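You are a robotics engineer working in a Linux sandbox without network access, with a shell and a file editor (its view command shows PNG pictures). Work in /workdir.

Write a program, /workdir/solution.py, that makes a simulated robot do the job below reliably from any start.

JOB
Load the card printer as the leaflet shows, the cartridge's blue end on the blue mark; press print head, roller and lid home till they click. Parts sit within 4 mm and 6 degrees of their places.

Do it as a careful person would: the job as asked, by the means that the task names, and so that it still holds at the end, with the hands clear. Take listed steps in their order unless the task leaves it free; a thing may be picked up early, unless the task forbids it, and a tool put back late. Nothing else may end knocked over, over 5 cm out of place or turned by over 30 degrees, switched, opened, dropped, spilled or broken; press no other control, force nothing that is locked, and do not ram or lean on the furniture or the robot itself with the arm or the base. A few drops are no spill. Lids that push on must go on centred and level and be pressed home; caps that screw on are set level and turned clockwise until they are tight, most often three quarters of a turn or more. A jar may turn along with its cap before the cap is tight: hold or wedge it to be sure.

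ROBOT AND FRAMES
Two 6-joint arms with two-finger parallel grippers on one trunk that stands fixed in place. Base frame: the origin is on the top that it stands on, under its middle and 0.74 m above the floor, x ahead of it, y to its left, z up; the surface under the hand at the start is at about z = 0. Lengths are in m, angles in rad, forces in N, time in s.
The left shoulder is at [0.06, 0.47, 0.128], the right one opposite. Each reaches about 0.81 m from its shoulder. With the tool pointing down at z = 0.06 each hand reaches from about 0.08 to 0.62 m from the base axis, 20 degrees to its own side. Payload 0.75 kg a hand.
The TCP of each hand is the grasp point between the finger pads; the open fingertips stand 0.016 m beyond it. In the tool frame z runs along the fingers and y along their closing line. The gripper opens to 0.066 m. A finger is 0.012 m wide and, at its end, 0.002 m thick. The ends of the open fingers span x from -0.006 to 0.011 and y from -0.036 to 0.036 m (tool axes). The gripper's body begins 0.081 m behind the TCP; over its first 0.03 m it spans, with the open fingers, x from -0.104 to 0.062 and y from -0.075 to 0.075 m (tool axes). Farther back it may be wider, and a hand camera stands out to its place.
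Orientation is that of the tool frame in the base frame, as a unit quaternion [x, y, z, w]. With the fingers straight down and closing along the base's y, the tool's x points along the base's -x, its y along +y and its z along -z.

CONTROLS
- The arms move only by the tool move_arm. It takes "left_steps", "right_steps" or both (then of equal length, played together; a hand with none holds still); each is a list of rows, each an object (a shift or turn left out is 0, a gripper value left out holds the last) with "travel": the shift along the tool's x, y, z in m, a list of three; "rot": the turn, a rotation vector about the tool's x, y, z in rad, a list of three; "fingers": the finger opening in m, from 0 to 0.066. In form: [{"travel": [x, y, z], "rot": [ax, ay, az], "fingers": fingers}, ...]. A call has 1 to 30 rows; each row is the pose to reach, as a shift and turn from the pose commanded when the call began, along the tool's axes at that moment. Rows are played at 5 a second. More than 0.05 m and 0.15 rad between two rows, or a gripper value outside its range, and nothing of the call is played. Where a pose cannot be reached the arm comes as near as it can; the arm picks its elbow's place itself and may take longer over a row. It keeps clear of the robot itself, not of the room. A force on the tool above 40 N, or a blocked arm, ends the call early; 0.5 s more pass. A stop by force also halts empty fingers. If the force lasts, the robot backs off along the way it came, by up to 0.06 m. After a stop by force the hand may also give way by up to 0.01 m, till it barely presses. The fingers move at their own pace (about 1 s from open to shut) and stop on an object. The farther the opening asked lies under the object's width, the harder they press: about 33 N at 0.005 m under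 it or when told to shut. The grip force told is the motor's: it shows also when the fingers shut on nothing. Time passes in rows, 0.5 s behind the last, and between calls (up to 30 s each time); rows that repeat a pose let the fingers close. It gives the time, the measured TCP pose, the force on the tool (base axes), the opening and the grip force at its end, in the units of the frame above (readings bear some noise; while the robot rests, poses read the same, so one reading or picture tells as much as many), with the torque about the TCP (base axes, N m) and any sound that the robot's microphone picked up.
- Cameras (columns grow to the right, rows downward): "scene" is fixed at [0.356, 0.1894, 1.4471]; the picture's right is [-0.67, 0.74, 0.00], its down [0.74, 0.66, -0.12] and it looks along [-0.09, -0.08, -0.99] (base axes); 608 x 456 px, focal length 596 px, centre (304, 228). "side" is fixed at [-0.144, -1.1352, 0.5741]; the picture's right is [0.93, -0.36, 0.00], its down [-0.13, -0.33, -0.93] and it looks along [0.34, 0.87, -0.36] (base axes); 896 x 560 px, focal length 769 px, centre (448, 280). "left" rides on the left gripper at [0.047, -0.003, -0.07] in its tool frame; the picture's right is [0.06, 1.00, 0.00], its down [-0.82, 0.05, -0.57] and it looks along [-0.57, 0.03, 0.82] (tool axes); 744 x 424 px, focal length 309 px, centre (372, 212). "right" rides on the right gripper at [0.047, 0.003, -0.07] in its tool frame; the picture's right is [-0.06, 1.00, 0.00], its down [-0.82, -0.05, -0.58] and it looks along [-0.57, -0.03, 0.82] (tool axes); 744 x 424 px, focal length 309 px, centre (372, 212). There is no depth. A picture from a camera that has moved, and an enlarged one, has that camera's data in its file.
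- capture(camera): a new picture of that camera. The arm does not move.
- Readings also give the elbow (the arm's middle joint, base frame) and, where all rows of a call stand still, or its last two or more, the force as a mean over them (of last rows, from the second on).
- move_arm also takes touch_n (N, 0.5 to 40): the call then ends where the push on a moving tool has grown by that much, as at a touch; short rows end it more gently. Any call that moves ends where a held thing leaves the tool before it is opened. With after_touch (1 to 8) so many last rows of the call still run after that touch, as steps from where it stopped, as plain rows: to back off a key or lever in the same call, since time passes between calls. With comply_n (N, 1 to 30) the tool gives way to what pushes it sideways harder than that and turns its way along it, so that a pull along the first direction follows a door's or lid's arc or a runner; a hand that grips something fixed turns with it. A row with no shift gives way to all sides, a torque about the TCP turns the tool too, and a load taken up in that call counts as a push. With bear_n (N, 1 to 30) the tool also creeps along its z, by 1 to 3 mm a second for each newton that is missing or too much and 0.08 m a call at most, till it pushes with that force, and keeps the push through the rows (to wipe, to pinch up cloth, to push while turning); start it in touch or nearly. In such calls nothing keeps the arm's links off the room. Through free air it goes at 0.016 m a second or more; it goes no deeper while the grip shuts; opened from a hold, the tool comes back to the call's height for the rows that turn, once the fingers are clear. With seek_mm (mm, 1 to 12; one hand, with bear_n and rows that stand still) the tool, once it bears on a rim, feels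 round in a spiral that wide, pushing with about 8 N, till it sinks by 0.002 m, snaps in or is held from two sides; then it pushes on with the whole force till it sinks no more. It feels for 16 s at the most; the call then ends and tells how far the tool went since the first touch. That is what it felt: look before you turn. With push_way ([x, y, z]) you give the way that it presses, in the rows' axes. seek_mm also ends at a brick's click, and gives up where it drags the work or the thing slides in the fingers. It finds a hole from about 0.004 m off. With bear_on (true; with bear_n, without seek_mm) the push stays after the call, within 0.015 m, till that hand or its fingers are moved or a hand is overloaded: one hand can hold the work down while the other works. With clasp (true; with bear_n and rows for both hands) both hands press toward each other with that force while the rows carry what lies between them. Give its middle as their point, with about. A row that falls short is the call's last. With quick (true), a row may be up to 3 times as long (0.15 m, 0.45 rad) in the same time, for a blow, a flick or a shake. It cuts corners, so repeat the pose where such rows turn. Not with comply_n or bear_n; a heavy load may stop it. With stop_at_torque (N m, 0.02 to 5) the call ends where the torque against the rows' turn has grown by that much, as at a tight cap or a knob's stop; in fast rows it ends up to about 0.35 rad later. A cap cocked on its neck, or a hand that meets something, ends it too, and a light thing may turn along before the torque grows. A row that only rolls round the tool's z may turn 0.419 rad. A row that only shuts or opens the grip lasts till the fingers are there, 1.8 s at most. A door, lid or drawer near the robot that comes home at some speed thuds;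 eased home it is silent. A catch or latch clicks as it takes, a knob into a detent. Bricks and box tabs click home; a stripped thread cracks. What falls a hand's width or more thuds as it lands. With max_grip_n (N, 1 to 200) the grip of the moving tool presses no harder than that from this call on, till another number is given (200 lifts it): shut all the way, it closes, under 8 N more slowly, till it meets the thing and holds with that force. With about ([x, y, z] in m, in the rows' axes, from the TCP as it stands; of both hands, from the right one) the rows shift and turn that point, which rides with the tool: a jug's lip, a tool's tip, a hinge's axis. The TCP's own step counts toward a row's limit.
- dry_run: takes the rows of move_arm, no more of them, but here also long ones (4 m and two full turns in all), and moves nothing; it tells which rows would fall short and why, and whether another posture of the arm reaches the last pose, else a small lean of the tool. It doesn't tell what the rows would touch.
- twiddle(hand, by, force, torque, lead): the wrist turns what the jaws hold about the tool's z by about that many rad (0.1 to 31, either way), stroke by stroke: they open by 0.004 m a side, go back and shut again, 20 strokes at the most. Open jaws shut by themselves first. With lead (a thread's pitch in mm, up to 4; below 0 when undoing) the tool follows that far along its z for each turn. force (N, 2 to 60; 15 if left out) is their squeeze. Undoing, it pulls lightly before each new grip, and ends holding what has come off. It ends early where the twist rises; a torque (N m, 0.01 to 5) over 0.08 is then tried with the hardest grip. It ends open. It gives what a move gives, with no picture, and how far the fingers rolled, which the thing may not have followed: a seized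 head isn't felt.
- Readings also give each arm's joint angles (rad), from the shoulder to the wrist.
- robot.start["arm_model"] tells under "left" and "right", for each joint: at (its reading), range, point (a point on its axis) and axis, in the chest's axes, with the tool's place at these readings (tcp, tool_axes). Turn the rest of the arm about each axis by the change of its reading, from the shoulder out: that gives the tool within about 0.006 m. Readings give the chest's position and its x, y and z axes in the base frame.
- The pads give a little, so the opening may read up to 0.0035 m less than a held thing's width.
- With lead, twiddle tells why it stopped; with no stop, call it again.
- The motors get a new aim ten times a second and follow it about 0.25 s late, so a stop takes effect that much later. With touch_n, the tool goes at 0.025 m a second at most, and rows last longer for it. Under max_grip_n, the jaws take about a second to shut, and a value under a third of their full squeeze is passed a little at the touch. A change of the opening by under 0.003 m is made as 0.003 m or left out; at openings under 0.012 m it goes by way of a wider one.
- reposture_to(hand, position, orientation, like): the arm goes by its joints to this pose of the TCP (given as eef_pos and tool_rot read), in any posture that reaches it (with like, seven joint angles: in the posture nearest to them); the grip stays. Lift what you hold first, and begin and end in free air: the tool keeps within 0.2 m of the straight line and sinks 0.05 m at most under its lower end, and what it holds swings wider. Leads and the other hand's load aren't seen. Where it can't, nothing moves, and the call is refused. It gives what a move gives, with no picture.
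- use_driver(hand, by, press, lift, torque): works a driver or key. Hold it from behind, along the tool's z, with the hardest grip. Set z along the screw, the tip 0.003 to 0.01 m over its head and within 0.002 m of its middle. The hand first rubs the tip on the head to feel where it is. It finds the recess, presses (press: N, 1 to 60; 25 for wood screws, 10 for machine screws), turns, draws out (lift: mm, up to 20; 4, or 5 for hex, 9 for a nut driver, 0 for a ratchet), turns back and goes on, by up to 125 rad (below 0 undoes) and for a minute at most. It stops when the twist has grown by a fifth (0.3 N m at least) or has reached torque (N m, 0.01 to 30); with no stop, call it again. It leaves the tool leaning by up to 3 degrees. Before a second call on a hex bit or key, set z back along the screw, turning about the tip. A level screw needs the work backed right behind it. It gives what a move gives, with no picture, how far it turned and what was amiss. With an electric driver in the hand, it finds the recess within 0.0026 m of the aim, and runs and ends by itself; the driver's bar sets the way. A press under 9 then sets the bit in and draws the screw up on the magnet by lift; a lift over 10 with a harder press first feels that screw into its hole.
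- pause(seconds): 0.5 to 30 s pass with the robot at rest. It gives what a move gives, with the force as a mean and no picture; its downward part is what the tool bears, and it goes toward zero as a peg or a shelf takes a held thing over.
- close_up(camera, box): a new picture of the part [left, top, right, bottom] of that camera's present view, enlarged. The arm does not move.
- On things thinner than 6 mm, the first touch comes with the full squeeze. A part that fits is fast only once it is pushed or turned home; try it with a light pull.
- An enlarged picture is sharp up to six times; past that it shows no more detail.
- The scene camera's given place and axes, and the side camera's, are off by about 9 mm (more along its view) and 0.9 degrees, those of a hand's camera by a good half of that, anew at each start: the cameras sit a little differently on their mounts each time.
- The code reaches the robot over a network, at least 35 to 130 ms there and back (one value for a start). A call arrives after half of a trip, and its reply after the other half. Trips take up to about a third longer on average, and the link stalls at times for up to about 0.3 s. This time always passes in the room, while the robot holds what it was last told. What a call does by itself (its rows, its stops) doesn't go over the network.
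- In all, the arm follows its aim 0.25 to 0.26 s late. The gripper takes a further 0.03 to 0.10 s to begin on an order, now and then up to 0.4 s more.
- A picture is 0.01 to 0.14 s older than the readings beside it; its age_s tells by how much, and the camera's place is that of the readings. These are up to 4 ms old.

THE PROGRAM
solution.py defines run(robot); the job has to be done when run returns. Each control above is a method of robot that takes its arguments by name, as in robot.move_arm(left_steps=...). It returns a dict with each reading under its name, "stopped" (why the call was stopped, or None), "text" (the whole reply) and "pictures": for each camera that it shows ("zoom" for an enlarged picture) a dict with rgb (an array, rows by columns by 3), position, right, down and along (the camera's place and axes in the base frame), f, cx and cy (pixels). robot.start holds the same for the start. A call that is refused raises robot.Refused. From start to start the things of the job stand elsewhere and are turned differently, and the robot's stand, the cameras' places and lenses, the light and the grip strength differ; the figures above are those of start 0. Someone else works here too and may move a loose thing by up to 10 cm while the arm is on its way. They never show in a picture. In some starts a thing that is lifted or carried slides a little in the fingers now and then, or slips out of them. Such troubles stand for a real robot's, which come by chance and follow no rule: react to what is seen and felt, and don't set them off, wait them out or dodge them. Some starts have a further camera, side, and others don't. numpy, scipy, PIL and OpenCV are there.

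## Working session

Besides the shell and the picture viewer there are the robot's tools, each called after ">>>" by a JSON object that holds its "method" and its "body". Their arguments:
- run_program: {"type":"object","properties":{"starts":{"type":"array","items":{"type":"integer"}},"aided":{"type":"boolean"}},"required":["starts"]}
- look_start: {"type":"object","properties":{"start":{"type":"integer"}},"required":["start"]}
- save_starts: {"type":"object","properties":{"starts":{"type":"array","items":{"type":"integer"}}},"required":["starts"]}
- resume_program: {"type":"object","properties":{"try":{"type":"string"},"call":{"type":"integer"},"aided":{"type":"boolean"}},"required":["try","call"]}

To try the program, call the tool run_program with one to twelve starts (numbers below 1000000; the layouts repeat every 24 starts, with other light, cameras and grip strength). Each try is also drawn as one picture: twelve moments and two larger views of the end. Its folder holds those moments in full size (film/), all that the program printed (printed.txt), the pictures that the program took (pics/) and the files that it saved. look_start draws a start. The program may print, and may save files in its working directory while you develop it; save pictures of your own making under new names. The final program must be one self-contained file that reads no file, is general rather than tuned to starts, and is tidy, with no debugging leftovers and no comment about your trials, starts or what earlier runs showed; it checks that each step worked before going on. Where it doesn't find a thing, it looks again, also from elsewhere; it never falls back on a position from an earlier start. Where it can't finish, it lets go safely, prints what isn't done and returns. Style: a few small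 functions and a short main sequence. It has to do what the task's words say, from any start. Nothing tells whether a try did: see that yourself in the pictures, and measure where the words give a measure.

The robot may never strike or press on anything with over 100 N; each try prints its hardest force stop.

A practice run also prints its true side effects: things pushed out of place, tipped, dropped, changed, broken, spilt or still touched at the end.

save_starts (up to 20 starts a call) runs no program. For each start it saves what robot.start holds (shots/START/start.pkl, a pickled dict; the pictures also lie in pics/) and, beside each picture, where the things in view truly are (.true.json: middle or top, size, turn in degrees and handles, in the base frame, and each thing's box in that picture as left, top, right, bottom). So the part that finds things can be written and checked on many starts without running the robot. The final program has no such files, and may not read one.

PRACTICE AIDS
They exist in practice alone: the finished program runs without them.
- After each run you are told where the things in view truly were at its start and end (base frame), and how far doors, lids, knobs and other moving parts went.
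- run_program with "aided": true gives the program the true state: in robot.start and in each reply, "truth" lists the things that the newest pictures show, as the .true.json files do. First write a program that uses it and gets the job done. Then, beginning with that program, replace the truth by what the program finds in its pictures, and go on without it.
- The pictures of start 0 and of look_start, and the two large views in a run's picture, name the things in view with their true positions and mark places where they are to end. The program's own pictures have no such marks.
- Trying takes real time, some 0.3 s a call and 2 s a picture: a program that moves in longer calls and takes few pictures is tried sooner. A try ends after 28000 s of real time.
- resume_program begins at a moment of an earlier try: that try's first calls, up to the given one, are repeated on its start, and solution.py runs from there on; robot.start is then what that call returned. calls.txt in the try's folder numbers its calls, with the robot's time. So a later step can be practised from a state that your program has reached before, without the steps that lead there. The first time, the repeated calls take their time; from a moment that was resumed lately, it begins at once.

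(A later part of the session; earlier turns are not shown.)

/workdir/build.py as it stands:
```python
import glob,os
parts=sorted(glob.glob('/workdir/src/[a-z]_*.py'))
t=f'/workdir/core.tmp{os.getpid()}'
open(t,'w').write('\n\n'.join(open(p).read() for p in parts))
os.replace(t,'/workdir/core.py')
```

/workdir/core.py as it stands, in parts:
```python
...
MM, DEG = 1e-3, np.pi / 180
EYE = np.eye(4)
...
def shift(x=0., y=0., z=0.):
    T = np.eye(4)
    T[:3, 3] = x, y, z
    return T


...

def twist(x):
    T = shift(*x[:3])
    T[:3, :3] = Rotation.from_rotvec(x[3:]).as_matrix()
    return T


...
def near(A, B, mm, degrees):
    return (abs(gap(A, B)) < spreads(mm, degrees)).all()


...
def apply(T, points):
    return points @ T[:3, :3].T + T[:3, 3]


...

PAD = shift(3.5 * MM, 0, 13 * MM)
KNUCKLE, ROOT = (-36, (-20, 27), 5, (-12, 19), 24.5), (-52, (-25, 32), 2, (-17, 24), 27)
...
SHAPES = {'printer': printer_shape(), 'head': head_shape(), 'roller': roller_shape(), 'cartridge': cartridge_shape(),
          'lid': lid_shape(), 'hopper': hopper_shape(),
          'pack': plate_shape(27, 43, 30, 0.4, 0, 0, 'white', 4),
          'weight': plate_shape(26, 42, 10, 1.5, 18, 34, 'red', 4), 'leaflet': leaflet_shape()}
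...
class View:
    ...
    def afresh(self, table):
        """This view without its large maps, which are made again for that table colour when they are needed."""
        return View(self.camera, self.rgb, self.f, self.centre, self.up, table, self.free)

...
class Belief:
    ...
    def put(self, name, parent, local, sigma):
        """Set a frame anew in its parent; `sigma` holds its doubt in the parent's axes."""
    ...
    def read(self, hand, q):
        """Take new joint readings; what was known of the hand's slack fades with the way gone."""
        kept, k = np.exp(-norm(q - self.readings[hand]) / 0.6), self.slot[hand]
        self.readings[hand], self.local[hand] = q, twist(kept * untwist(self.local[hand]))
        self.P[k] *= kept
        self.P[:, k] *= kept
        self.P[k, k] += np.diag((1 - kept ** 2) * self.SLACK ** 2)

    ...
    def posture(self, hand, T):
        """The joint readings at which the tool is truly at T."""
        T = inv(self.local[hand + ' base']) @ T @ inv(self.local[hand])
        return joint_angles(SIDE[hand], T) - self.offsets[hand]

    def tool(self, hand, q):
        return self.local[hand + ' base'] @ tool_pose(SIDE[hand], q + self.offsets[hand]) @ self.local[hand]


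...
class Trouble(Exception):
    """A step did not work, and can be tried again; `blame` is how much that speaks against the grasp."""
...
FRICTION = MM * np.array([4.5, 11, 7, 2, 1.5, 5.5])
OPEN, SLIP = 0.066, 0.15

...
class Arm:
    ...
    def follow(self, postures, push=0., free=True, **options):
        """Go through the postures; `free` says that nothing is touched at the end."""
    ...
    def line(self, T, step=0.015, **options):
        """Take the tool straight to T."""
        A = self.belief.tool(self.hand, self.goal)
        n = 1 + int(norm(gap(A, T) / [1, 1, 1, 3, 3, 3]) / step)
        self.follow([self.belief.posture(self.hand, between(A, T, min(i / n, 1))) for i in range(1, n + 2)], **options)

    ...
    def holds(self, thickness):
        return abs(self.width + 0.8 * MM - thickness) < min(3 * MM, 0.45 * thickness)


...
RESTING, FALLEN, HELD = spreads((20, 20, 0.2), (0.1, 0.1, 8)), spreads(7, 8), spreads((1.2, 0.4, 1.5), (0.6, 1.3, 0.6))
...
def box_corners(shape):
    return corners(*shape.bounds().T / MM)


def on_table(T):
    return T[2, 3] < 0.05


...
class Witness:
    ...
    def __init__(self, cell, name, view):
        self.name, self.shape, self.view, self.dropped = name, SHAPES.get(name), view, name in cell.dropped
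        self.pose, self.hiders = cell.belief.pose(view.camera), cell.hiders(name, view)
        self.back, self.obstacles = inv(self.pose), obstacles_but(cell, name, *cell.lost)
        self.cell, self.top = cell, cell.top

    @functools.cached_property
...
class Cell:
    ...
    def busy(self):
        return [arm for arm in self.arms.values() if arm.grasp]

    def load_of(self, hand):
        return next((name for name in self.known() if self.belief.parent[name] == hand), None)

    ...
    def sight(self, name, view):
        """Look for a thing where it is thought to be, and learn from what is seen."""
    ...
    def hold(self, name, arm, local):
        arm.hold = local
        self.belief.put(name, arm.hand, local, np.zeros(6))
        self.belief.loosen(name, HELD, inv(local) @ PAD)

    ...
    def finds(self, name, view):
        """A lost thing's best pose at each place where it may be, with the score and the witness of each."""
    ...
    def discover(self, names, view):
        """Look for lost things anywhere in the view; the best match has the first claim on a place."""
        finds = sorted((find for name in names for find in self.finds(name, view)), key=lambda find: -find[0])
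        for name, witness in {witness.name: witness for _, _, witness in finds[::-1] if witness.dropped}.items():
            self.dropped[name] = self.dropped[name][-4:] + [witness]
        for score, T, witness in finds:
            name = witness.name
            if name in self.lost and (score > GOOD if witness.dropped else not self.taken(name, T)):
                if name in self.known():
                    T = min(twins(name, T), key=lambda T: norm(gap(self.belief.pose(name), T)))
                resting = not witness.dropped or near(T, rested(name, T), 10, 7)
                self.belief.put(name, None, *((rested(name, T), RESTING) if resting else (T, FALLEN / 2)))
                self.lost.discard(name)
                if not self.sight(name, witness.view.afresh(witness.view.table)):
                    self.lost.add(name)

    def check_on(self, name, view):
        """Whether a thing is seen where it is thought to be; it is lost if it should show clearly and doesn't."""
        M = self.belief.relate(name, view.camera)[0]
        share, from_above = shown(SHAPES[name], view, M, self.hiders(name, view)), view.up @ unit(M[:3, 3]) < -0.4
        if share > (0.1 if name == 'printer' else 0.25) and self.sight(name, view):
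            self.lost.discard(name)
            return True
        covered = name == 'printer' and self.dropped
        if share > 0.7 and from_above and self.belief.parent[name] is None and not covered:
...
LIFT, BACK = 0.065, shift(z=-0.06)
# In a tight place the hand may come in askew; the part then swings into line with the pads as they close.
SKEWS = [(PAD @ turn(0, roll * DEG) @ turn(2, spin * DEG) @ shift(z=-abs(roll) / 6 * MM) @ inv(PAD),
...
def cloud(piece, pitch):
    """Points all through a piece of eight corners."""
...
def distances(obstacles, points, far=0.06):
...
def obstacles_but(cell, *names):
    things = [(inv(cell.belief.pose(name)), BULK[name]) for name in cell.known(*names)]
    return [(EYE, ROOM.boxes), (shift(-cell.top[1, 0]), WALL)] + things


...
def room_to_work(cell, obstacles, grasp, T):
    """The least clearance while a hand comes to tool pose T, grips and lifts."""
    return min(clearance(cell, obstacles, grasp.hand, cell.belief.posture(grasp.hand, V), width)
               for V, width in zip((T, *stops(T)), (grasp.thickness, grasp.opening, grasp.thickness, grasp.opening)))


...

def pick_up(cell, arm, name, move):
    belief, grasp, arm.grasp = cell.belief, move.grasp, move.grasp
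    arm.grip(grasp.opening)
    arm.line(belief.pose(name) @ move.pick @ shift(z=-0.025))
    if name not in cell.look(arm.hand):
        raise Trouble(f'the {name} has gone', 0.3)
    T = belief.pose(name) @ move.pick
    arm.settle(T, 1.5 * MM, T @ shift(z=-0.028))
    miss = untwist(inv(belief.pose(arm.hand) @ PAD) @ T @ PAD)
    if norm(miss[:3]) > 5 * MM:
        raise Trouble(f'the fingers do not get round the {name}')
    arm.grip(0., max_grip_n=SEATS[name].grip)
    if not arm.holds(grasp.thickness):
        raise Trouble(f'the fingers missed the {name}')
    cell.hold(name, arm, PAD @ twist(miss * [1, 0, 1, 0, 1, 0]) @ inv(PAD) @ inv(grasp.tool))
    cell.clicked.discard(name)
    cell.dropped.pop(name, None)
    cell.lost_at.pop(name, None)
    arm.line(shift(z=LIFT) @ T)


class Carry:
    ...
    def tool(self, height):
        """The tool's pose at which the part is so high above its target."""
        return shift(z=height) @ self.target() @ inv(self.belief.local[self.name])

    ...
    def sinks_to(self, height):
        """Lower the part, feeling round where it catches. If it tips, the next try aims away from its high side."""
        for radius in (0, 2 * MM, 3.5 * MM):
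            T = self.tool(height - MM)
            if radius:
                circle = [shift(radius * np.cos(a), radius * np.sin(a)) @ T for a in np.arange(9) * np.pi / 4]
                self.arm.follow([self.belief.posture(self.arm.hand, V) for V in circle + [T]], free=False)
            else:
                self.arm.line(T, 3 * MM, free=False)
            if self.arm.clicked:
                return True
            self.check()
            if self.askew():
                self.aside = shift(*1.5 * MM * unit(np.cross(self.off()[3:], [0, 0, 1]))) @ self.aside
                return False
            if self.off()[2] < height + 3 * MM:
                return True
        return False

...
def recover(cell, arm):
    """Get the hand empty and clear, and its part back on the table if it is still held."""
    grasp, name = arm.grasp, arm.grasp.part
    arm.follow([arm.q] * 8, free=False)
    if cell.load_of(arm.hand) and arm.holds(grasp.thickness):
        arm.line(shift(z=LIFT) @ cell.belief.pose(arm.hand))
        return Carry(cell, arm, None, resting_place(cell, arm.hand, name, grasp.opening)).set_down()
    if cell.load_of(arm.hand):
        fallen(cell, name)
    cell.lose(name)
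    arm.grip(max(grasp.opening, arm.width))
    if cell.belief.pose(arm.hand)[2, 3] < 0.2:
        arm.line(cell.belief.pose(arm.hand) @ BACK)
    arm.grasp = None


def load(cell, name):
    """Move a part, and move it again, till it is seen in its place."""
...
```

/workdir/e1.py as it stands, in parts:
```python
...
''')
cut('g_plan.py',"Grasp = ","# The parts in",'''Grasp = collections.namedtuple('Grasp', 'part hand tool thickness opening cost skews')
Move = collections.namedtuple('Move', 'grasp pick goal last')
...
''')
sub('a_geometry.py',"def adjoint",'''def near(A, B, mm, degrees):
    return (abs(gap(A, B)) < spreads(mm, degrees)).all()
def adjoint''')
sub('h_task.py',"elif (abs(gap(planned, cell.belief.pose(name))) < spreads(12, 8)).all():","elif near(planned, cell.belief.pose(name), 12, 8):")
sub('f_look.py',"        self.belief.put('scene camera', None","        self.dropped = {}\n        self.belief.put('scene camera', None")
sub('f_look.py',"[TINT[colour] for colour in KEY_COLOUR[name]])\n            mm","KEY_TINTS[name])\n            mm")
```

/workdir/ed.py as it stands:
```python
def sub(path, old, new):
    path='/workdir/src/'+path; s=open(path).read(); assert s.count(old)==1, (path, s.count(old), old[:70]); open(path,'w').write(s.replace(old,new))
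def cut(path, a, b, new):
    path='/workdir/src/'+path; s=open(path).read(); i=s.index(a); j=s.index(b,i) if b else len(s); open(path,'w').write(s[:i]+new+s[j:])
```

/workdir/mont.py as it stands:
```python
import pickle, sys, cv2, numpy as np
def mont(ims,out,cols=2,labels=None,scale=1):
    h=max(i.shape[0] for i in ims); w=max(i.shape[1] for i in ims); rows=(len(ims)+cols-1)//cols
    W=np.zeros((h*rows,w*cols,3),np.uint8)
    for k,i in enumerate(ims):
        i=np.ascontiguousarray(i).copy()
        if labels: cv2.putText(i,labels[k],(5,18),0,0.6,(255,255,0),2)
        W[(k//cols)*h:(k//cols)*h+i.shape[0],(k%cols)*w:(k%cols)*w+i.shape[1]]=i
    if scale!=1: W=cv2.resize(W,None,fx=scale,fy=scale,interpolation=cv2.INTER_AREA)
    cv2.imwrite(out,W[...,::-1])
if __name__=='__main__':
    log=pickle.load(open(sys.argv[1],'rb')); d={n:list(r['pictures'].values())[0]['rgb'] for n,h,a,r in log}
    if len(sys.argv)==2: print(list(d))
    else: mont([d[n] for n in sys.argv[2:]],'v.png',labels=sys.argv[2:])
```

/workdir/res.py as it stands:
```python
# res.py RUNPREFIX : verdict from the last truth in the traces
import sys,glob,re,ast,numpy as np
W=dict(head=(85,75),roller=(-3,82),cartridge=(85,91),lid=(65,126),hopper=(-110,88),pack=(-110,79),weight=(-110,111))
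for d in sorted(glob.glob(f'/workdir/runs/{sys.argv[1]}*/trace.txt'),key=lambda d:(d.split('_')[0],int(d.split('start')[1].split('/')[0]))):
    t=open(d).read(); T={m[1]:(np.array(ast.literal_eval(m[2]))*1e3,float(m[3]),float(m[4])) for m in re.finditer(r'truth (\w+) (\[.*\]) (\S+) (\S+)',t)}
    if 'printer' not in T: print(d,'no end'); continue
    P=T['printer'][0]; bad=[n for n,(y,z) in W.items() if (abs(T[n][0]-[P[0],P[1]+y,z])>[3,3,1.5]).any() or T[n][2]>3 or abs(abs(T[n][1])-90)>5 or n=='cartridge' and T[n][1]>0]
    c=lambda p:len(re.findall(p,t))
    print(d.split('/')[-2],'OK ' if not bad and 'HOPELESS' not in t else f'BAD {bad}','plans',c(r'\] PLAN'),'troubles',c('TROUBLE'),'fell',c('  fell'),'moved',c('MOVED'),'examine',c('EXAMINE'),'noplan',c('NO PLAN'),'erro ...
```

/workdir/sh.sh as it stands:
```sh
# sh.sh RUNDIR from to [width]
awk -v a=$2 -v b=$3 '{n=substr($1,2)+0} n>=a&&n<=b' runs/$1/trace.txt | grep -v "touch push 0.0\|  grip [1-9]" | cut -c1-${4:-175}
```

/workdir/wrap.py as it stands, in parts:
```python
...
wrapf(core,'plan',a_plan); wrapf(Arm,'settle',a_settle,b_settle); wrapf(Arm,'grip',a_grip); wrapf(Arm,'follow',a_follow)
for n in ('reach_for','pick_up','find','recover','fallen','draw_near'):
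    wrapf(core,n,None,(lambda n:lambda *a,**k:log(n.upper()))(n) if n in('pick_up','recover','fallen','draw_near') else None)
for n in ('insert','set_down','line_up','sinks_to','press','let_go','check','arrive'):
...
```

View /workdir/v.png

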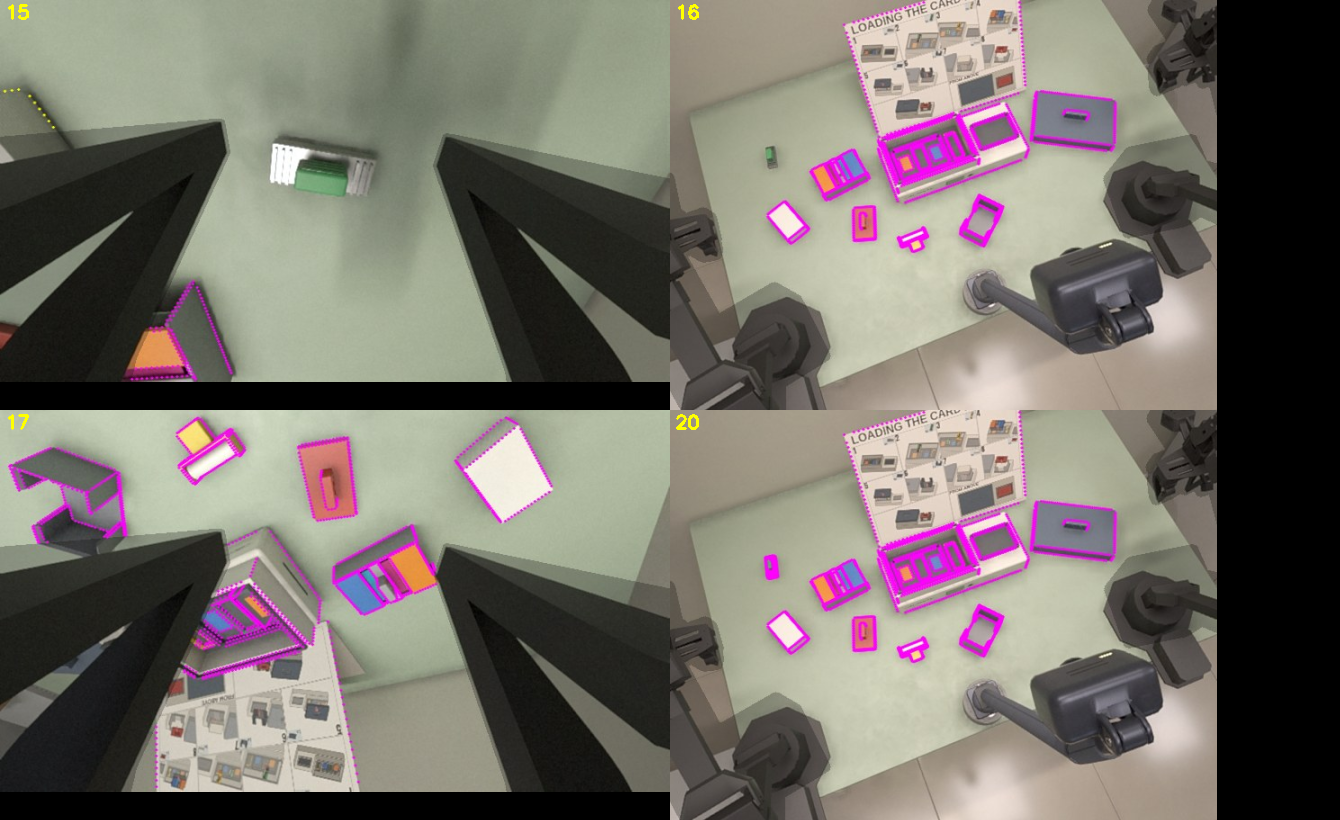

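```bash
cd /workdir && export OMP_NUM_THREADS=1 && python3 - <<'E'
from ed import *
sub('f_look.py','''        for name, witness in {witness.name: witness for _, _, witness in finds[::-1] if witness.dropped}.items():
            self.dropped[name] = self.dropped[name][-4:] + [witness]
''','')
sub('f_look.py','''                if not self.sight(name, witness.view.afresh(witness.view.table)):
                    self.lost.add(name)
''','''                if not self.sight(name, witness.view.afresh(witness.view.table)):
                    self.lost.add(name)
        for witness in {witness.name: witness for _, _, witness in finds[::-1] if witness.dropped}.values():
            self.keep(witness)

    def keep(self, witness):
        """Keep a view of a dropped part. If it was in vain, the part may have been moved since those that showed it."""
        witness.in_vain = witness.name in self.lost
        earlier = [other for other in self.dropped[witness.name] if other.in_vain or not witness.in_vain]
        self.dropped[witness.name] = earlier[-4:] + [witness]
''')
sub('f_look.py','''        self.cell, self.top = cell, cell.top
''','''        self.cell, self.top, self.in_vain = cell, cell.top, False
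''')
sub('h_task.py','''    if not arm.holds(grasp.thickness):
        raise Trouble(f'the fingers missed the {name}')
    cell.hold(name, arm, PAD @ twist(miss * [1, 0, 1, 0, 1, 0]) @ inv(PAD) @ inv(grasp.tool))
    cell.clicked.discard(name)
    cell.dropped.pop(name, None)
    cell.lost_at.pop(name, None)
''','''    if not (in_line := arm.holds(grasp.thickness)):
        slant = np.arccos(min(1, move.pick[:3, 1] @ grasp.tool[:3, 1]))
        arm.grasp = grasp._replace(thickness=grasp.thickness / np.cos(slant) + PAD_WIDTH * np.tan(slant))
    if not arm.holds(arm.grasp.thickness):
        raise Trouble(f'the fingers missed the {name}')
    cell.hold(name, arm, PAD @ twist(miss * [1, 0, 1, 0, 1, 0]) @ inv(PAD) @ inv(grasp.tool if in_line else move.pick))
    cell.clicked.discard(name)
    cell.dropped.pop(name, None)
    cell.lost_at.pop(name, None)
    if not in_line:
        raise Trouble(f'the {name} sits askew in the fingers', SLIP)
''')
sub('a_geometry.py','PAD = shift(3.5 * MM, 0, 13 * MM)','PAD, PAD_WIDTH = shift(3.5 * MM, 0, 13 * MM), 8 * MM')
sub('g_plan.py','the part then swings into line with the pads as they close.','a narrow part then swings into line with the pads as they close.')
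E
python3 -c "import dev"; diff core.py cand_b.py | head -60; awk 'length>120' core.py; cat solution.py; echo '{"cap":5000,"held":1,"resume":["040_start426734",282],"parts":1}' > inject.json
```

```text
128c128
< PAD, PAD_WIDTH = shift(3.5 * MM, 0, 13 * MM), 8 * MM
---
> PAD = shift(3.5 * MM, 0, 13 * MM)
933c933
<         self.cell, self.top, self.in_vain = cell, cell.top, False
---
>         self.cell, self.top = cell, cell.top
1186a1187,1188
>         for name, witness in {witness.name: witness for _, _, witness in finds[::-1] if witness.dropped}.items():
>             self.dropped[name] = self.dropped[name][-4:] + [witness]
1197,1204d1198
<         for witness in {witness.name: witness for _, _, witness in finds[::-1] if witness.dropped}.values():
<             self.keep(witness)
< 
<     def keep(self, witness):
<         """Keep a view of a dropped part. If it was in vain, the part may have been moved since those that showed it."""
<         witness.in_vain = witness.name in self.lost
<         earlier = [other for other in self.dropped[witness.name] if other.in_vain or not witness.in_vain]
<         self.dropped[witness.name] = earlier[-4:] + [witness]
1279c1273
< # In a tight place the hand may come in askew; a narrow part then swings into line with the pads as they close.
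---
> # In a tight place the hand may come in askew; the part then swings into line with the pads as they close.
1662,1665c1656
<     if not (in_line := arm.holds(grasp.thickness)):
<         slant = np.arccos(min(1, move.pick[:3, 1] @ grasp.tool[:3, 1]))
<         arm.grasp = grasp._replace(thickness=grasp.thickness / np.cos(slant) + PAD_WIDTH * np.tan(slant))
<     if not arm.holds(arm.grasp.thickness):
---
>     if not arm.holds(grasp.thickness):
1667c1658
<     cell.hold(name, arm, PAD @ twist(miss * [1, 0, 1, 0, 1, 0]) @ inv(PAD) @ inv(grasp.tool if in_line else move.pick))
---
>     cell.hold(name, arm, PAD @ twist(miss * [1, 0, 1, 0, 1, 0]) @ inv(PAD) @ inv(grasp.tool))
1671,1672d1661
<     if not in_line:
<         raise Trouble(f'the {name} sits askew in the fingers', SLIP)
import sys; sys.path.insert(0,'/workdir')
from wrap import run
```

>>> {"method": "resume_program", "body": {"try": "040_start426734", "call": 282, "aided": true}}

```text
start 426734: the program ran to its end; ended at 847 s after 75 calls; force stops 0; side effects: none; picture: runs/042_start426734/film.png
truly, at the start (base frame, m): ribbon cartridge middle [0.362, 0.231, 0.031], turned -17.0 degrees; card hopper middle [0.193, -0.12, 0.028], turned -27.0 degrees; blank card pack middle [0.093, 0.312, 0.015], turned -180.0 degrees; card weight middle [0.351, 0.358, 0.017], turned -139.0 degrees; print head middle [0.509, 0.302, 0.012], turned -128.0 degrees; cleaning roller middle [0.15, 0.14, 0.01], turned -166.0 degrees; printer lid middle [0.593, -0.418, 0.028], turned 116.0 degrees; card printer middle [0.355, -0.065, 0.053], turned -90.0 degrees; card printer leaflet middle [0.619, -0.027, 0.133], turned -93.0 degrees
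truly, at the end (base frame, m): ribbon cartridge middle [0.355, 0.02, 0.091], turned -90.0 degrees; card hopper middle [0.356, -0.175, 0.088], turned 90.0 degrees; blank card pack middle [0.356, -0.175, 0.079], turned -90.0 degrees; card weight middle [0.351, 0.358, 0.017], turned -139.0 degrees; print head middle [0.355, 0.02, 0.075], turned 90.0 degrees; cleaning roller middle [0.355, -0.068, 0.082], turned 90.0 degrees; printer lid middle [0.355, 0.0, 0.126], turned -90.0 degrees
```

```bash
cd /workdir && bash sh.sh 042_start426734 282 325 | cut -c1-150; echo '{"cap":5000,"held":1,"resume":["040_start647358",54],"parts":1}' > inject.json
```

```text
[282] STATE
[282] PLAN pack left 54 SKEW lean 40>40 (0.09 0.32) > (0.09 -0.20) tilt 0 t=0
[286]  look1 left pac77/4  err (-1 -7 -1) tilt 0/0
[286] PICK_UP
[288]  look2 left pac79/1 
[289]   settle (-0.8 0.1 -0.7 0.0 0.2 0.0) 1 calls
[291]   grip 0 -> 60.7 19.0N
[291] TROUBLE in pick_up : the pack sits askew in the fingers
[291] STATE
[291] RECOVER
[293] SET_DOWN
[293] TROUBLE in check : the pack has slipped out
[293] STATE
[293] RECOVER
[294] FALLEN
[295]   fell pack thought (0.095 0.320 0.000) true ([0.101, 0.311, 0.064], -171.0, 45) printer (0.355 -0.060)
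[296]   MOVED pack 56 mm
[297] STATE
[300]  look3 scene pri65/1 lid45/6 hop69/0 wei79/0 lea74/1 ?pac75d0 pac72/0 
[300] DRAW_NEAR
[302]  look4 left wei67/6 ?pac70d1 pac66/5  err (2 -6 -0) tilt 0/0
[302] PLAN pack left 54  lean 20>20 (0.12 0.30) > (0.17 0.02) tilt 0 t=706.3
[304]  look5 left wei72/9 ?pac77d2 pac85/1  err (1 -6 -0) tilt 0/0
[304] PICK_UP
[306]  look6 left pac83/1 
[308]   settle (-0.1 -0.1 -0.7 0.4 -0.0 0.1) 2 calls
[310]   grip 0 -> 53.8 18.4N
[311] SET_DOWN
[312]  look7 left H:pac61/1  inhand (-0.8 0.0 -1.7 -0.0 0.2 -0.0) ERR (0 -6 -1) tilt 1/0
[314]  look8 left H:pac66/1  inhand (-0.7 -0.0 -1.6 -0.1 0.2 0.1) ERR (0 -5 0) tilt 1/1
[316]  look9 left H:pac67/1  inhand (-0.7 0.0 -1.5 0.3 0.2 -0.0) ERR (1 -5 0) tilt 1/1
[319] LET_GO
[323]  look10 left pac83/1  err (1 -4 -0) tilt 0/0
[323] STATE
[323] PLAN pack right 54  lean 0>0 (0.17 0.02) > seat t=763.6
```

>>> {"method": "resume_program", "body": {"try": "040_start647358", "call": 54, "aided": true}}

```text
start 647358: the program ran to its end; ended at 263 s after 42 calls; force stops 0; side effects: none; picture: runs/043_start647358/film.png
truly, at the start (base frame, m): ribbon cartridge middle [0.406, 0.221, 0.031], turned -82.0 degrees; card hopper middle [0.16, -0.06, 0.028], turned -50.0 degrees; blank card pack middle [0.335, 0.377, 0.015], turned -159.0 degrees; card weight middle [0.267, 0.206, 0.017], turned -17.0 degrees; print head middle [0.137, 0.201, 0.012], turned -127.0 degrees; cleaning roller middle [0.177, 0.107, 0.01], turned -179.0 degrees; printer lid middle [0.33, -0.398, 0.028], turned -120.0 degrees; card printer middle [0.355, -0.065, 0.053], turned -90.0 degrees; card printer leaflet middle [0.569, -0.119, 0.133], turned -91.0 degrees
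truly, at the end (base frame, m): ribbon cartridge middle [0.406, 0.221, 0.031], turned -82.0 degrees; card hopper middle [0.16, -0.06, 0.028], turned -50.0 degrees; blank card pack middle [0.335, 0.377, 0.015], turned -159.0 degrees; card weight middle [0.267, 0.206, 0.017], turned -17.0 degrees; print head middle [0.355, 0.02, 0.075], turned 90.0 degrees; cleaning roller middle [0.177, 0.107, 0.01], turned -179.0 degrees; printer lid middle [0.33, -0.398, 0.028], turned -120.0 degrees
```

```bash
cd /workdir && bash sh.sh 043_start647358 54 75 | cut -c1-150
```

```text
[54] STATE
[54] DRAW_NEAR
[57]  look1 left ?hea60d0 hea57/2  err (1 3 0) tilt 0/0
[57] DRAW_NEAR
[59]  look2 left pri64/1 rol47/1 car57/0 hop47/0 pac66/2 wei70/6 lea43/0 ?hea62d1 ?hea30d1 ?hea29d1 hea62/3  err (1 3 1) tilt 0/0
[59] PLAN head left 28  lean 10>10 (0.53 0.43) > seat t=141.2
[62]  look3 left pri60/1 car69/2 pac46/1 wei79/6 
[65]  look4 left car49/1 ?hea68d2 hea71/3  err (0 2 1) tilt 0/0
[65] PICK_UP
[68]  look5 left hea61/1 
[70]   settle (-0.7 -1.0 0.1 0.0 -0.2 -0.1) 2 calls
[72]   grip 0 -> 27.0 32.7N
[73] INSERT
[74]  look6 left H:hea  inhand (0.9 0.0 0.3 -0.0 -0.0 0.0) ERR (-1 2 1) tilt 0/0
```

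```bash
cd /workdir && export OMP_NUM_THREADS=1 && python3 - <<'E'
from dev import *
import glob,re
for f in sorted(glob.glob('runs/0[34]*/trace.txt')):
    L=open(f).read().split('\n')
    if any('INJECT' in l for l in L) or int(f[5:8])<33: continue
    for i,l in enumerate(L):
        if 'FALLEN' in l:
            k=max(j for j in range(i) if 'STATE' in L[j]); n=int(L[k][1:].split(']')[0])
            cell,name,_,_=pickle.load(open(f[:-9]+f'state_{n}.pkl','rb')); a=cell.busy()[0]
            print(f.split('/')[1],n,name,round(a.grasp.thickness*1e3),'width',round(a.width*1e3,1),L[k-1][:100],'|',L[i+1].split('true')[1][:40])
E
```

```text
033_start23 44 head 14 width 0.0 [44] TROUBLE in follow : the right arm was stopped: stopped in row 21 (right hand): the held thing l |  ([0.115, -0.193, 0.012], 138.0, 90) pri
036_start98 164 cartridge 34 width 0.0 [164] TROUBLE in follow : the left arm was stopped: stopped in row 5 (left hand): the held thing lef |  ([0.415, 0.22, 0.031], 8.0, 0) printer 
036_start98 347 weight 36 width 0.0 [347] TROUBLE in follow : the left arm was stopped: stopped in row 6 (left hand): the held thing lef |  ([0.582, 0.319, 0.017], -119.0, 0) prin
040_start139487 69 head 28 width 0.0 [69] TROUBLE in follow : the right arm was stopped: stopped in row 6 (right hand): the held thing le |  ([0.295, -0.439, 0.01], 90.0, 108) prin
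040_start139487 97 head 28 width 0.0 [97] TROUBLE in follow : the right arm was stopped: stopped in row 4 (right hand): the held thing le |  ([0.351, -0.436, 0.015], 4.0, 0) printe
040_start139487 410 weight 36 width 0.0 [410] TROUBLE in follow : the left arm was stopped: stopped in row 6 (left hand): the held thing lef |  ([0.169, 0.228, 0.017], 85.0, 0) printe
040_start491901 42 head 29 width 0.0 [42] TROUBLE in follow : the left arm was stopped: stopped in row 7 (left hand): the held thing left |  ([0.242, 0.205, 0.01], 122.0, 108) prin
040_start491901 86 head 28 width 0.0 [86] TROUBLE in follow : the left arm was stopped: stopped in row 6 (left hand): the held thing left |  ([0.435, 0.409, 0.01], 93.0, 108) print
040_start491901 261 lid 12 width 0.0 [261] TROUBLE in follow : the right arm was stopped: stopped in row 5 (right hand): the held thing l |  ([0.361, -0.392, 0.028], -92.0, 0) prin
040_start525520 291 pack 54 width 19.9 [291] TROUBLE in follow : the left arm was stopped: stopped in row 15 (left hand): the held thing le |  ([0.247, 0.253, 0.015], 131.0, 0) print
041_start19620 63 head 28 width 0.0 [63] TROUBLE in follow : the left arm was stopped: stopped in row 6 (left hand): the held thing left |  ([0.463, 0.433, 0.015], -75.0, 0) print
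041_start96602 222 lid 12 width 0.0 [222] TROUBLE in follow : the right arm was stopped: stopped in row 8 (right hand): the held thing l |  ([0.398, -0.402, 0.028], 99.0, 0) print
041_start96602 387 pack 54 width 15.3 [387] TROUBLE in follow : the left arm was stopped: stopped in row 1 (left hand): the held thing lef |  ([0.164, -0.019, 0.015], -88.0, 0) prin
042_start426734 293 pack 60 width 56.2 [293] TROUBLE in check : the pack has slipped out |  ([0.101, 0.311, 0.064], -171.0, 45) pri
```

```bash
cd /workdir && export OMP_NUM_THREADS=1 && python3 - <<'E'
from ed import *
sub('a_geometry.py','PAD, PAD_WIDTH = shift(3.5 * MM, 0, 13 * MM), 8 * MM','PAD = shift(3.5 * MM, 0, 13 * MM)')
sub('h_task.py','''    if not (in_line := arm.holds(grasp.thickness)):
        slant = np.arccos(min(1, move.pick[:3, 1] @ grasp.tool[:3, 1]))
        arm.grasp = grasp._replace(thickness=grasp.thickness / np.cos(slant) + PAD_WIDTH * np.tan(slant))
    if not arm.holds(arm.grasp.thickness):
        raise Trouble(f'the fingers missed the {name}')
    cell.hold(name, arm, PAD @ twist(miss * [1, 0, 1, 0, 1, 0]) @ inv(PAD) @ inv(grasp.tool if in_line else move.pick))
''','''    if not arm.holds(grasp.thickness):
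        if arm.width > grasp.thickness and not near(move.pick, grasp.tool, 1, 1) and on_table(belief.pose(name)):
            pull_clear(cell, arm, name, T)
        raise Trouble(f'the fingers do not close squarely on the {name}')
    cell.hold(name, arm, PAD @ twist(miss * [1, 0, 1, 0, 1, 0]) @ inv(PAD) @ inv(grasp.tool))
''')
sub('h_task.py','''    if not in_line:
        raise Trouble(f'the {name} sits askew in the fingers', SLIP)
''','')
sub('h_task.py','''def pick_up(cell''','''def pull_clear(cell, arm, name, T):
    """Slide a part that is pinched askew, with the tool at T, over the table to where it and the hand have more room."""
    pose, obstacles = cell.belief.pose(name), obstacles_but(cell, name)
    points = apply(pose, cloud(box_corners(SHAPES[name]), 0.01))

    def room(step):
        return min(distances(obstacles, apply(step, points)).min() / 0.008,
                   room_to_work(cell, obstacles, arm.grasp, step @ T))

    step = max([EYE] + circle(0.025), key=room)
    arm.line(step @ T, 5 * MM, free=False)
    cell.belief.put(name, None, step @ pose, RESTING)


def pick_up(cell''')
sub('h_task.py','''                circle = [shift(radius * np.cos(a), radius * np.sin(a)) @ T for a in np.arange(9) * np.pi / 4]
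                self.arm.follow([self.belief.posture(self.arm.hand, V) for V in circle + [T]], free=False)
''','''                self.arm.follow([self.belief.posture(self.arm.hand, S @ T) for S in circle(radius) + [EYE]], free=False)
''')
sub('a_geometry.py','''def twist(x):''','''def circle(radius):
    return [shift(radius * np.cos(a), radius * np.sin(a)) for a in np.arange(9) * np.pi / 4]


def twist(x):''')
sub('h_task.py','''    if cell.load_of(arm.hand) and arm.holds(grasp.thickness):
        arm.line''','''    if cell.load_of(arm.hand) and arm.width > grasp.thickness / 2:
        arm.grasp = grasp._replace(thickness=arm.width + GIVE)
        arm.line''')
sub('e_arm.py','OPEN, SLIP = 0.066, 0.15','OPEN, GIVE, SLIP = 0.066, 0.8 * MM, 0.15')
sub('e_arm.py','abs(self.width + 0.8 * MM - thickness)','abs(self.width + GIVE - thickness)')
E
python3 -c "import dev"; awk 'length>120' core.py; grep -h "grip 0 -> [0-4]\.[0-9] " runs/0[34]*/trace.txt | awk '{print $5}' | sort | uniq -c | tr '\n' ' '; sed -i "s/'fallen','draw_near'):$/'fallen','draw_near','pull_clear'):/; s/if n in('pick_up','recover','fallen','draw_near')/if n in('pick_up','recover','fallen','draw_near','pull_clear')/" wrap.py; grep -c pull_clear wrap.py;  echo '{"cap":5000,"held":1,"resume":["040_start426734",282],"parts":1}' > inject.json
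```

```text
    """Slide a part that is pinched askew, with the tool at T, over the table to where it and the hand have more room."""
      1 0.0      29 2.2      25 2.3       6 2.4       3 2.5 2
```

>>> {"method": "resume_program", "body": {"try": "040_start426734", "call": 282, "aided": true}}

```text
start 426734: the program ran to its end; ended at 842 s after 72 calls; force stops 0; side effects: none; picture: runs/044_start426734/film.png
truly, at the start (base frame, m): ribbon cartridge middle [0.362, 0.231, 0.031], turned -17.0 degrees; card hopper middle [0.193, -0.12, 0.028], turned -27.0 degrees; blank card pack middle [0.093, 0.312, 0.015], turned -180.0 degrees; card weight middle [0.351, 0.358, 0.017], turned -139.0 degrees; print head middle [0.509, 0.302, 0.012], turned -128.0 degrees; cleaning roller middle [0.15, 0.14, 0.01], turned -166.0 degrees; printer lid middle [0.593, -0.418, 0.028], turned 116.0 degrees; card printer middle [0.355, -0.065, 0.053], turned -90.0 degrees; card printer leaflet middle [0.619, -0.027, 0.133], turned -93.0 degrees
truly, at the end (base frame, m): card hopper middle [0.356, -0.175, 0.088], turned 90.0 degrees; blank card pack middle [0.356, -0.175, 0.079], turned -90.0 degrees; card weight middle [0.351, 0.358, 0.017], turned -139.0 degrees; printer lid middle [0.355, 0.0, 0.126], turned -90.0 degrees
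```

```bash
cd /workdir && bash sh.sh 044_start426734 282 315 | cut -c1-150
```

```text
[282] STATE
[282] PLAN pack left 54 SKEW lean 40>40 (0.09 0.32) > (0.09 -0.20) tilt 0 t=0
[286]  look1 left pac77/4  err (-1 -6 -1) tilt 0/0
[286] PICK_UP
[288]  look2 left pac79/1 
[289]   settle (-0.4 -0.1 -0.9 0.0 0.1 0.0) 1 calls
[291]   grip 0 -> 61.0 19.0N
[291] PULL_CLEAR
[292]   MOVED pack 23 mm
[292] TROUBLE in pick_up : the fingers do not close squarely on the pack
[292] STATE
[292] RECOVER
[295] STATE
[298]  look3 scene pri66/1 lid45/5 hop69/0 wei79/0 lea74/1 ?pac74d0 pac78/1 
[298] DRAW_NEAR
[300]  look4 left wei57/4 ?pac68d1 pac64/7  err (2 -6 -0) tilt 0/0
[300] PLAN pack left 54  lean 40>40 (0.11 0.30) > (0.13 -0.08) tilt 0 t=703.7
[303]  look5 left ?pac75d2 pac78/2  err (-1 -6 -0) tilt 0/0
[303] PICK_UP
[305]  look6 left pac86/1 
[306]   settle (-0.3 1.2 1.5 -0.2 -0.0 0.2) 1 calls
[308]   grip 0 -> 53.8 18.5N
[309] SET_DOWN
[310]  look7 left H:pac74/1  inhand (-1.4 0.1 -0.6 0.0 0.5 -0.2) ERR (-1 -6 -2) tilt 0/0
[313]  look8 left H:pac78/1  inhand (-1.4 0.0 -0.6 0.1 0.3 -0.1) ERR (1 -5 0) tilt 1/0
[315]  look9 left H:pac81/1  inhand (-1.3 0.0 -0.6 -0.0 -0.1 -0.1) ERR (1 -5 -1) tilt 1/1
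```

```bash
cd /workdir && export OMP_NUM_THREADS=1 && python3 - <<'E'
from ed import *
sub('h_task.py','"""Slide a part that is pinched askew, with the tool at T, over the table to where it and the hand have more room."""','"""Slide a part that is pinched askew, with the tool at T, over the table to where there is more room."""')
E
python3 -c "import dev"; awk 'length>120' core.py; echo '{"cap":5000,"held":1}' > inject.json; cp -r src src_ok5
```

```text
(no output)
```

>>> {"method": "run_program", "body": {"starts": [768103,281860,882083,298704,706136,802798,302307], "aided": true}}

```text
start 768103: the program ran to its end; ended at 1193 s after 527 calls; force stops 0; side effects: none; picture: runs/045_start768103/film.png
truly, at the start (base frame, m): ribbon cartridge middle [0.338, 0.322, 0.031], turned -126.0 degrees; card hopper middle [0.179, -0.153, 0.028], turned 123.0 degrees; blank card pack middle [0.517, 0.387, 0.015], turned -23.0 degrees; card weight middle [0.107, 0.169, 0.017], turned 167.0 degrees; print head middle [0.269, 0.514, 0.012], turned -159.0 degrees; cleaning roller middle [0.155, 0.336, 0.01], turned -171.0 degrees; printer lid middle [0.417, -0.329, 0.028], turned 8.0 degrees
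truly, at the end (base frame, m): ribbon cartridge middle [0.356, 0.12, 0.091], turned -90.0 degrees; card hopper middle [0.355, -0.075, 0.088], turned -90.0 degrees; blank card pack middle [0.356, -0.075, 0.079], turned 90.0 degrees; card weight middle [0.355, -0.075, 0.111], turned 89.0 degrees; print head middle [0.355, 0.12, 0.075], turned -90.0 degrees; cleaning roller middle [0.355, 0.032, 0.082], turned 90.0 degrees; printer lid middle [0.355, 0.1, 0.126], turned -90.0 degrees

start 281860: the program ran to its end; ended at 1193 s after 454 calls; force stops 0; side effects: none; picture: runs/045_start281860/film.png
truly, at the start (base frame, m): ribbon cartridge middle [0.535, 0.224, 0.031], turned -109.0 degrees; card hopper middle [0.128, -0.118, 0.028], turned 34.0 degrees; blank card pack middle [0.377, 0.412, 0.015], turned -50.0 degrees; card weight middle [0.262, 0.215, 0.017], turned 5.0 degrees; print head middle [0.167, 0.144, 0.012], turned -135.0 degrees; cleaning roller middle [0.145, 0.018, 0.01], turned -49.0 degrees; printer lid middle [0.388, -0.465, 0.028], turned 109.0 degrees; card printer middle [0.305, -0.065, 0.053], turned -90.0 degrees; card printer leaflet middle [0.545, -0.087, 0.133], turned -89.0 degrees
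truly, at the end (base frame, m): ribbon cartridge middle [0.305, 0.02, 0.091], turned -90.0 degrees; card hopper middle [0.305, -0.175, 0.088], turned 90.0 degrees; blank card pack middle [0.305, -0.174, 0.079], turned 90.0 degrees; card weight middle [0.306, -0.175, 0.111], turned 89.0 degrees; print head middle [0.305, 0.02, 0.075], turned 90.0 degrees; cleaning roller middle [0.305, -0.068, 0.082], turned 90.0 degrees; printer lid middle [0.305, 0.0, 0.126], turned -90.0 degrees

start 882083: the program ran to its end; ended at 947 s after 400 calls; force stops 0; side effects: none; picture: runs/045_start882083/film.png
truly, at the start (base frame, m): ribbon cartridge middle [0.446, 0.216, 0.031], turned 89.0 degrees; card hopper middle [0.224, -0.337, 0.028], turned -95.0 degrees; blank card pack middle [0.374, 0.412, 0.015], turned -174.0 degrees; card weight middle [0.29, 0.269, 0.017], turned 3.0 degrees; print head middle [0.603, 0.336, 0.012], turned 178.0 degrees; cleaning roller middle [0.216, 0.156, 0.01], turned -16.0 degrees; printer lid middle [0.542, -0.419, 0.028], turned -11.0 degrees; card printer middle [0.355, -0.065, 0.053], turned -90.0 degrees; card printer leaflet middle [0.621, -0.068, 0.133], turned -89.0 degrees
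truly, at the end (base frame, m): ribbon cartridge middle [0.355, 0.02, 0.091], turned -90.0 degrees; card hopper middle [0.355, -0.176, 0.088], turned 90.0 degrees; blank card pack middle [0.355, -0.175, 0.079], turned -89.0 degrees; card weight middle [0.357, -0.175, 0.111], turned -90.0 degrees; print head middle [0.355, 0.02, 0.075], turned 90.0 degrees; cleaning roller middle [0.355, -0.068, 0.082], turned -90.0 degrees; printer lid middle [0.355, 0.0, 0.126], turned 90.0 degrees

start 298704: the program ran to its end; ended at 1057 s after 472 calls; force stops 0; side effects: none; picture: runs/045_start298704/film.png
truly, at the start (base frame, m): ribbon cartridge middle [0.349, 0.266, 0.031], turned -5.0 degrees; card hopper middle [0.162, -0.159, 0.028], turned 96.0 degrees; blank card pack middle [0.255, 0.377, 0.015], turned -41.0 degrees; card weight middle [0.118, 0.225, 0.017], turned 6.0 degrees; print head middle [0.413, 0.098, 0.012], turned -174.0 degrees; cleaning roller middle [0.56, 0.336, 0.01], turned 46.0 degrees; printer lid middle [0.328, -0.341, 0.028], turned -93.0 degrees; card printer middle [0.305, -0.015, 0.053], turned -90.0 degrees; card printer leaflet middle [0.564, 0.009, 0.133], turned -86.0 degrees
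truly, at the end (base frame, m): ribbon cartridge middle [0.305, 0.069, 0.091], turned -90.0 degrees; card hopper middle [0.305, -0.126, 0.088], turned -90.0 degrees; blank card pack middle [0.306, -0.126, 0.079], turned -91.0 degrees; card weight middle [0.306, -0.127, 0.111], turned 90.0 degrees; cleaning roller middle [0.305, -0.018, 0.082], turned 90.0 degrees; printer lid middle [0.305, 0.05, 0.126], turned 90.0 degrees

start 706136: the program ran to its end; ended at 1255 s after 481 calls; force stops 0; side effects: none; picture: runs/045_start706136/film.png
truly, at the start (base frame, m): ribbon cartridge middle [0.384, 0.211, 0.031], turned -18.0 degrees; card hopper middle [0.169, -0.117, 0.028], turned 91.0 degrees; blank card pack middle [0.195, 0.195, 0.015], turned -59.0 degrees; card weight middle [0.4, 0.332, 0.017], turned 16.0 degrees; print head middle [0.486, -0.078, 0.012], turned -20.0 degrees; cleaning roller middle [0.153, 0.047, 0.01], turned 16.0 degrees; printer lid middle [0.398, -0.387, 0.028], turned 169.0 degrees; card printer middle [0.355, -0.065, 0.053], turned -90.0 degrees; card printer leaflet middle [0.625, -0.045, 0.133], turned -90.0 degrees
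truly, at the end (base frame, m): ribbon cartridge middle [0.355, 0.02, 0.091], turned -90.0 degrees; card hopper middle [0.356, -0.175, 0.088], turned 90.0 degrees; blank card pack middle [0.355, -0.174, 0.079], turned 90.0 degrees; card weight middle [0.356, -0.174, 0.111], turned 90.0 degrees; print head middle [0.355, 0.02, 0.075], turned 90.0 degrees; cleaning roller middle [0.355, -0.068, 0.082], turned 90.0 degrees; printer lid middle [0.355, 0.0, 0.126], turned 90.0 degrees

start 802798: the program ran to its end; ended at 970 s after 391 calls; force stops 0; side effects: none; picture: runs/045_start802798/film.png
truly, at the start (base frame, m): ribbon cartridge middle [0.402, 0.19, 0.031], turned -27.0 degrees; card hopper middle [0.289, -0.442, 0.028], turned -10.0 degrees; blank card pack middle [0.147, 0.246, 0.015], turned 28.0 degrees; card weight middle [0.547, 0.276, 0.017], turned -70.0 degrees; print head middle [0.16, 0.099, 0.012], turned 77.0 degrees; cleaning roller middle [0.294, 0.308, 0.01], turned 156.0 degrees; printer lid middle [0.506, -0.421, 0.028], turned -137.0 degrees; card printer middle [0.355, -0.065, 0.053], turned -90.0 degrees; card printer leaflet middle [0.629, -0.046, 0.133], turned -89.0 degrees
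truly, at the end (base frame, m): ribbon cartridge middle [0.356, 0.02, 0.091], turned -90.0 degrees; card hopper middle [0.355, -0.175, 0.088], turned -90.0 degrees; blank card pack middle [0.355, -0.175, 0.079], turned 91.0 degrees; card weight middle [0.354, -0.174, 0.111], turned 91.0 degrees; print head middle [0.355, 0.02, 0.075], turned 90.0 degrees; cleaning roller middle [0.355, -0.068, 0.082], turned -90.0 degrees; printer lid middle [0.355, 0.0, 0.126], turned -90.0 degrees

start 302307: the program ran to its end; ended at 1226 s after 466 calls; force stops 0; side effects: none; picture: runs/045_start302307/film.png
truly, at the start (base frame, m): ribbon cartridge middle [0.561, 0.34, 0.031], turned 77.0 degrees; card hopper middle [0.116, -0.07, 0.028], turned 145.0 degrees; blank card pack middle [0.386, 0.304, 0.015], turned -64.0 degrees; card weight middle [0.487, 0.113, 0.017], turned 101.0 degrees; print head middle [0.168, 0.316, 0.012], turned -140.0 degrees; cleaning roller middle [0.599, 0.456, 0.01], turned 99.0 degrees; printer lid middle [0.444, -0.347, 0.028], turned 96.0 degrees; card printer middle [0.355, 0.035, 0.053], turned -90.0 degrees; card printer leaflet middle [0.634, 0.04, 0.133], turned -90.0 degrees
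truly, at the end (base frame, m): ribbon cartridge middle [0.355, 0.12, 0.091], turned -90.0 degrees; card hopper middle [0.355, -0.076, 0.088], turned 90.0 degrees; blank card pack middle [0.355, -0.077, 0.079], turned 90.0 degrees; card weight middle [0.356, -0.076, 0.111], turned 90.0 degrees; print head middle [0.355, 0.12, 0.075], turned -90.0 degrees; cleaning roller middle [0.355, 0.032, 0.082], turned 90.0 degrees; printer lid middle [0.355, 0.1, 0.126], turned 90.0 degrees
```

```bash
cd /workdir; python3 res.py 045
```

```text
045_start281860 OK  plans 15 troubles 1 fell 1 moved 1 examine 0 noplan 0  real 1480s
045_start298704 OK  plans 15 troubles 0 fell 0 moved 0 examine 0 noplan 0  real 1333s
045_start302307 OK  plans 17 troubles 3 fell 2 moved 2 examine 0 noplan 0  real 1540s
045_start706136 OK  plans 15 troubles 2 fell 2 moved 0 examine 0 noplan 0  real 1570s
045_start768103 OK  plans 16 troubles 3 fell 2 moved 0 examine 0 noplan 0  real 1449s
045_start802798 OK  plans 13 troubles 0 fell 0 moved 1 examine 0 noplan 0  real 1318s
045_start882083 OK  plans 13 troubles 0 fell 0 moved 2 examine 0 noplan 0  real 1208s
```

```bash
cd /workdir && cat > tr.sh <<'E'
# tr.sh RUNPREFIX : troubles other than slips, off confirms, repeated line-ups
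for d in runs/$1*/; do [ -f $d/trace.txt ] || continue; grep -E "TROUBLE|NO PLAN|CONFIRM \w+ (LOST|OFF)|PULL|HOPELESS|press -> False|sinks_to -> False" $d/trace.txt | grep -v "left the tool" | cut -c1-130 | sed "s|^|$(basename $d) |"; done
E
bash tr.sh '04[015]' | grep -v 426734 | grep -v "sinks_to"; bash tr.sh '03[678]' | grep -v sinks_to; grep -E "PLAN" runs/045_start298704/trace.txt | cut -c1-100
```

```text
040_start647358 [74] NO PLAN head
041_start214095 [122] TROUBLE in pick_up : the roller has gone
041_start96602 [321] TROUBLE in insert : the hopper does not go in
045_start302307 [394] TROUBLE in pick_up : the fingers do not get round the weight
045_start768103 [374] TROUBLE in insert : the pack does not go in
037_start104 [90] TROUBLE in pick_up : the head has gone
037_start105 [212] TROUBLE in pick_up : the lid has gone
038_start110 [264] TROUBLE in pick_up : the fingers missed the pack
038_start111 [237] TROUBLE in pick_up : the fingers missed the lid
[30] PLAN head left 60  lean 0>0 (0.43 0.10) > (0.41 0.44) tilt 90 t=54.0
[55] PLAN head left 28  lean 27>10 (0.42 0.45) > (0.41 0.44) tilt 90 t=116.1
[79] PLAN head left 28  lean 27>10 (0.42 0.44) > (0.41 0.44) tilt 90 t=159.4
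[103] PLAN head left 28  lean 47>44 (0.41 0.44) > (0.37 0.48) tilt 16 t=199.0
[129] PLAN head left 12  lean 0>0 (0.36 0.48) > seat t=270.1
[159] PLAN roller left 28  lean 0>0 (0.55 0.32) > (0.51 0.42) tilt 90 t=359.0
[183] PLAN roller left 28  lean 50>40 (0.51 0.42) > (0.53 0.44) tilt 0 t=400.6
[207] PLAN roller left 28  lean 10>10 (0.53 0.44) > seat t=440.3
[245] PLAN cartridge left 12  lean 0>0 (0.35 0.27) > seat t=527.7
[278] PLAN lid right 12  lean 20>20 (0.32 -0.34) > seat t=602.8
[315] PLAN hopper right 3  lean 0>0 (0.16 -0.16) > seat t=687.1
[356] PLAN pack left 54  lean 0>0 (0.26 0.38) > (0.13 0.02) tilt 0 t=786.7
[378] PLAN pack right 54  lean 0>0 (0.13 0.02) > seat t=837.1
[408] PLAN weight left 12  lean 0>0 (0.12 0.23) > (0.13 0.00) tilt 0 t=908.9
[431] PLAN weight right 12  lean 0>0 (0.13 -0.00) > seat t=958.9
```

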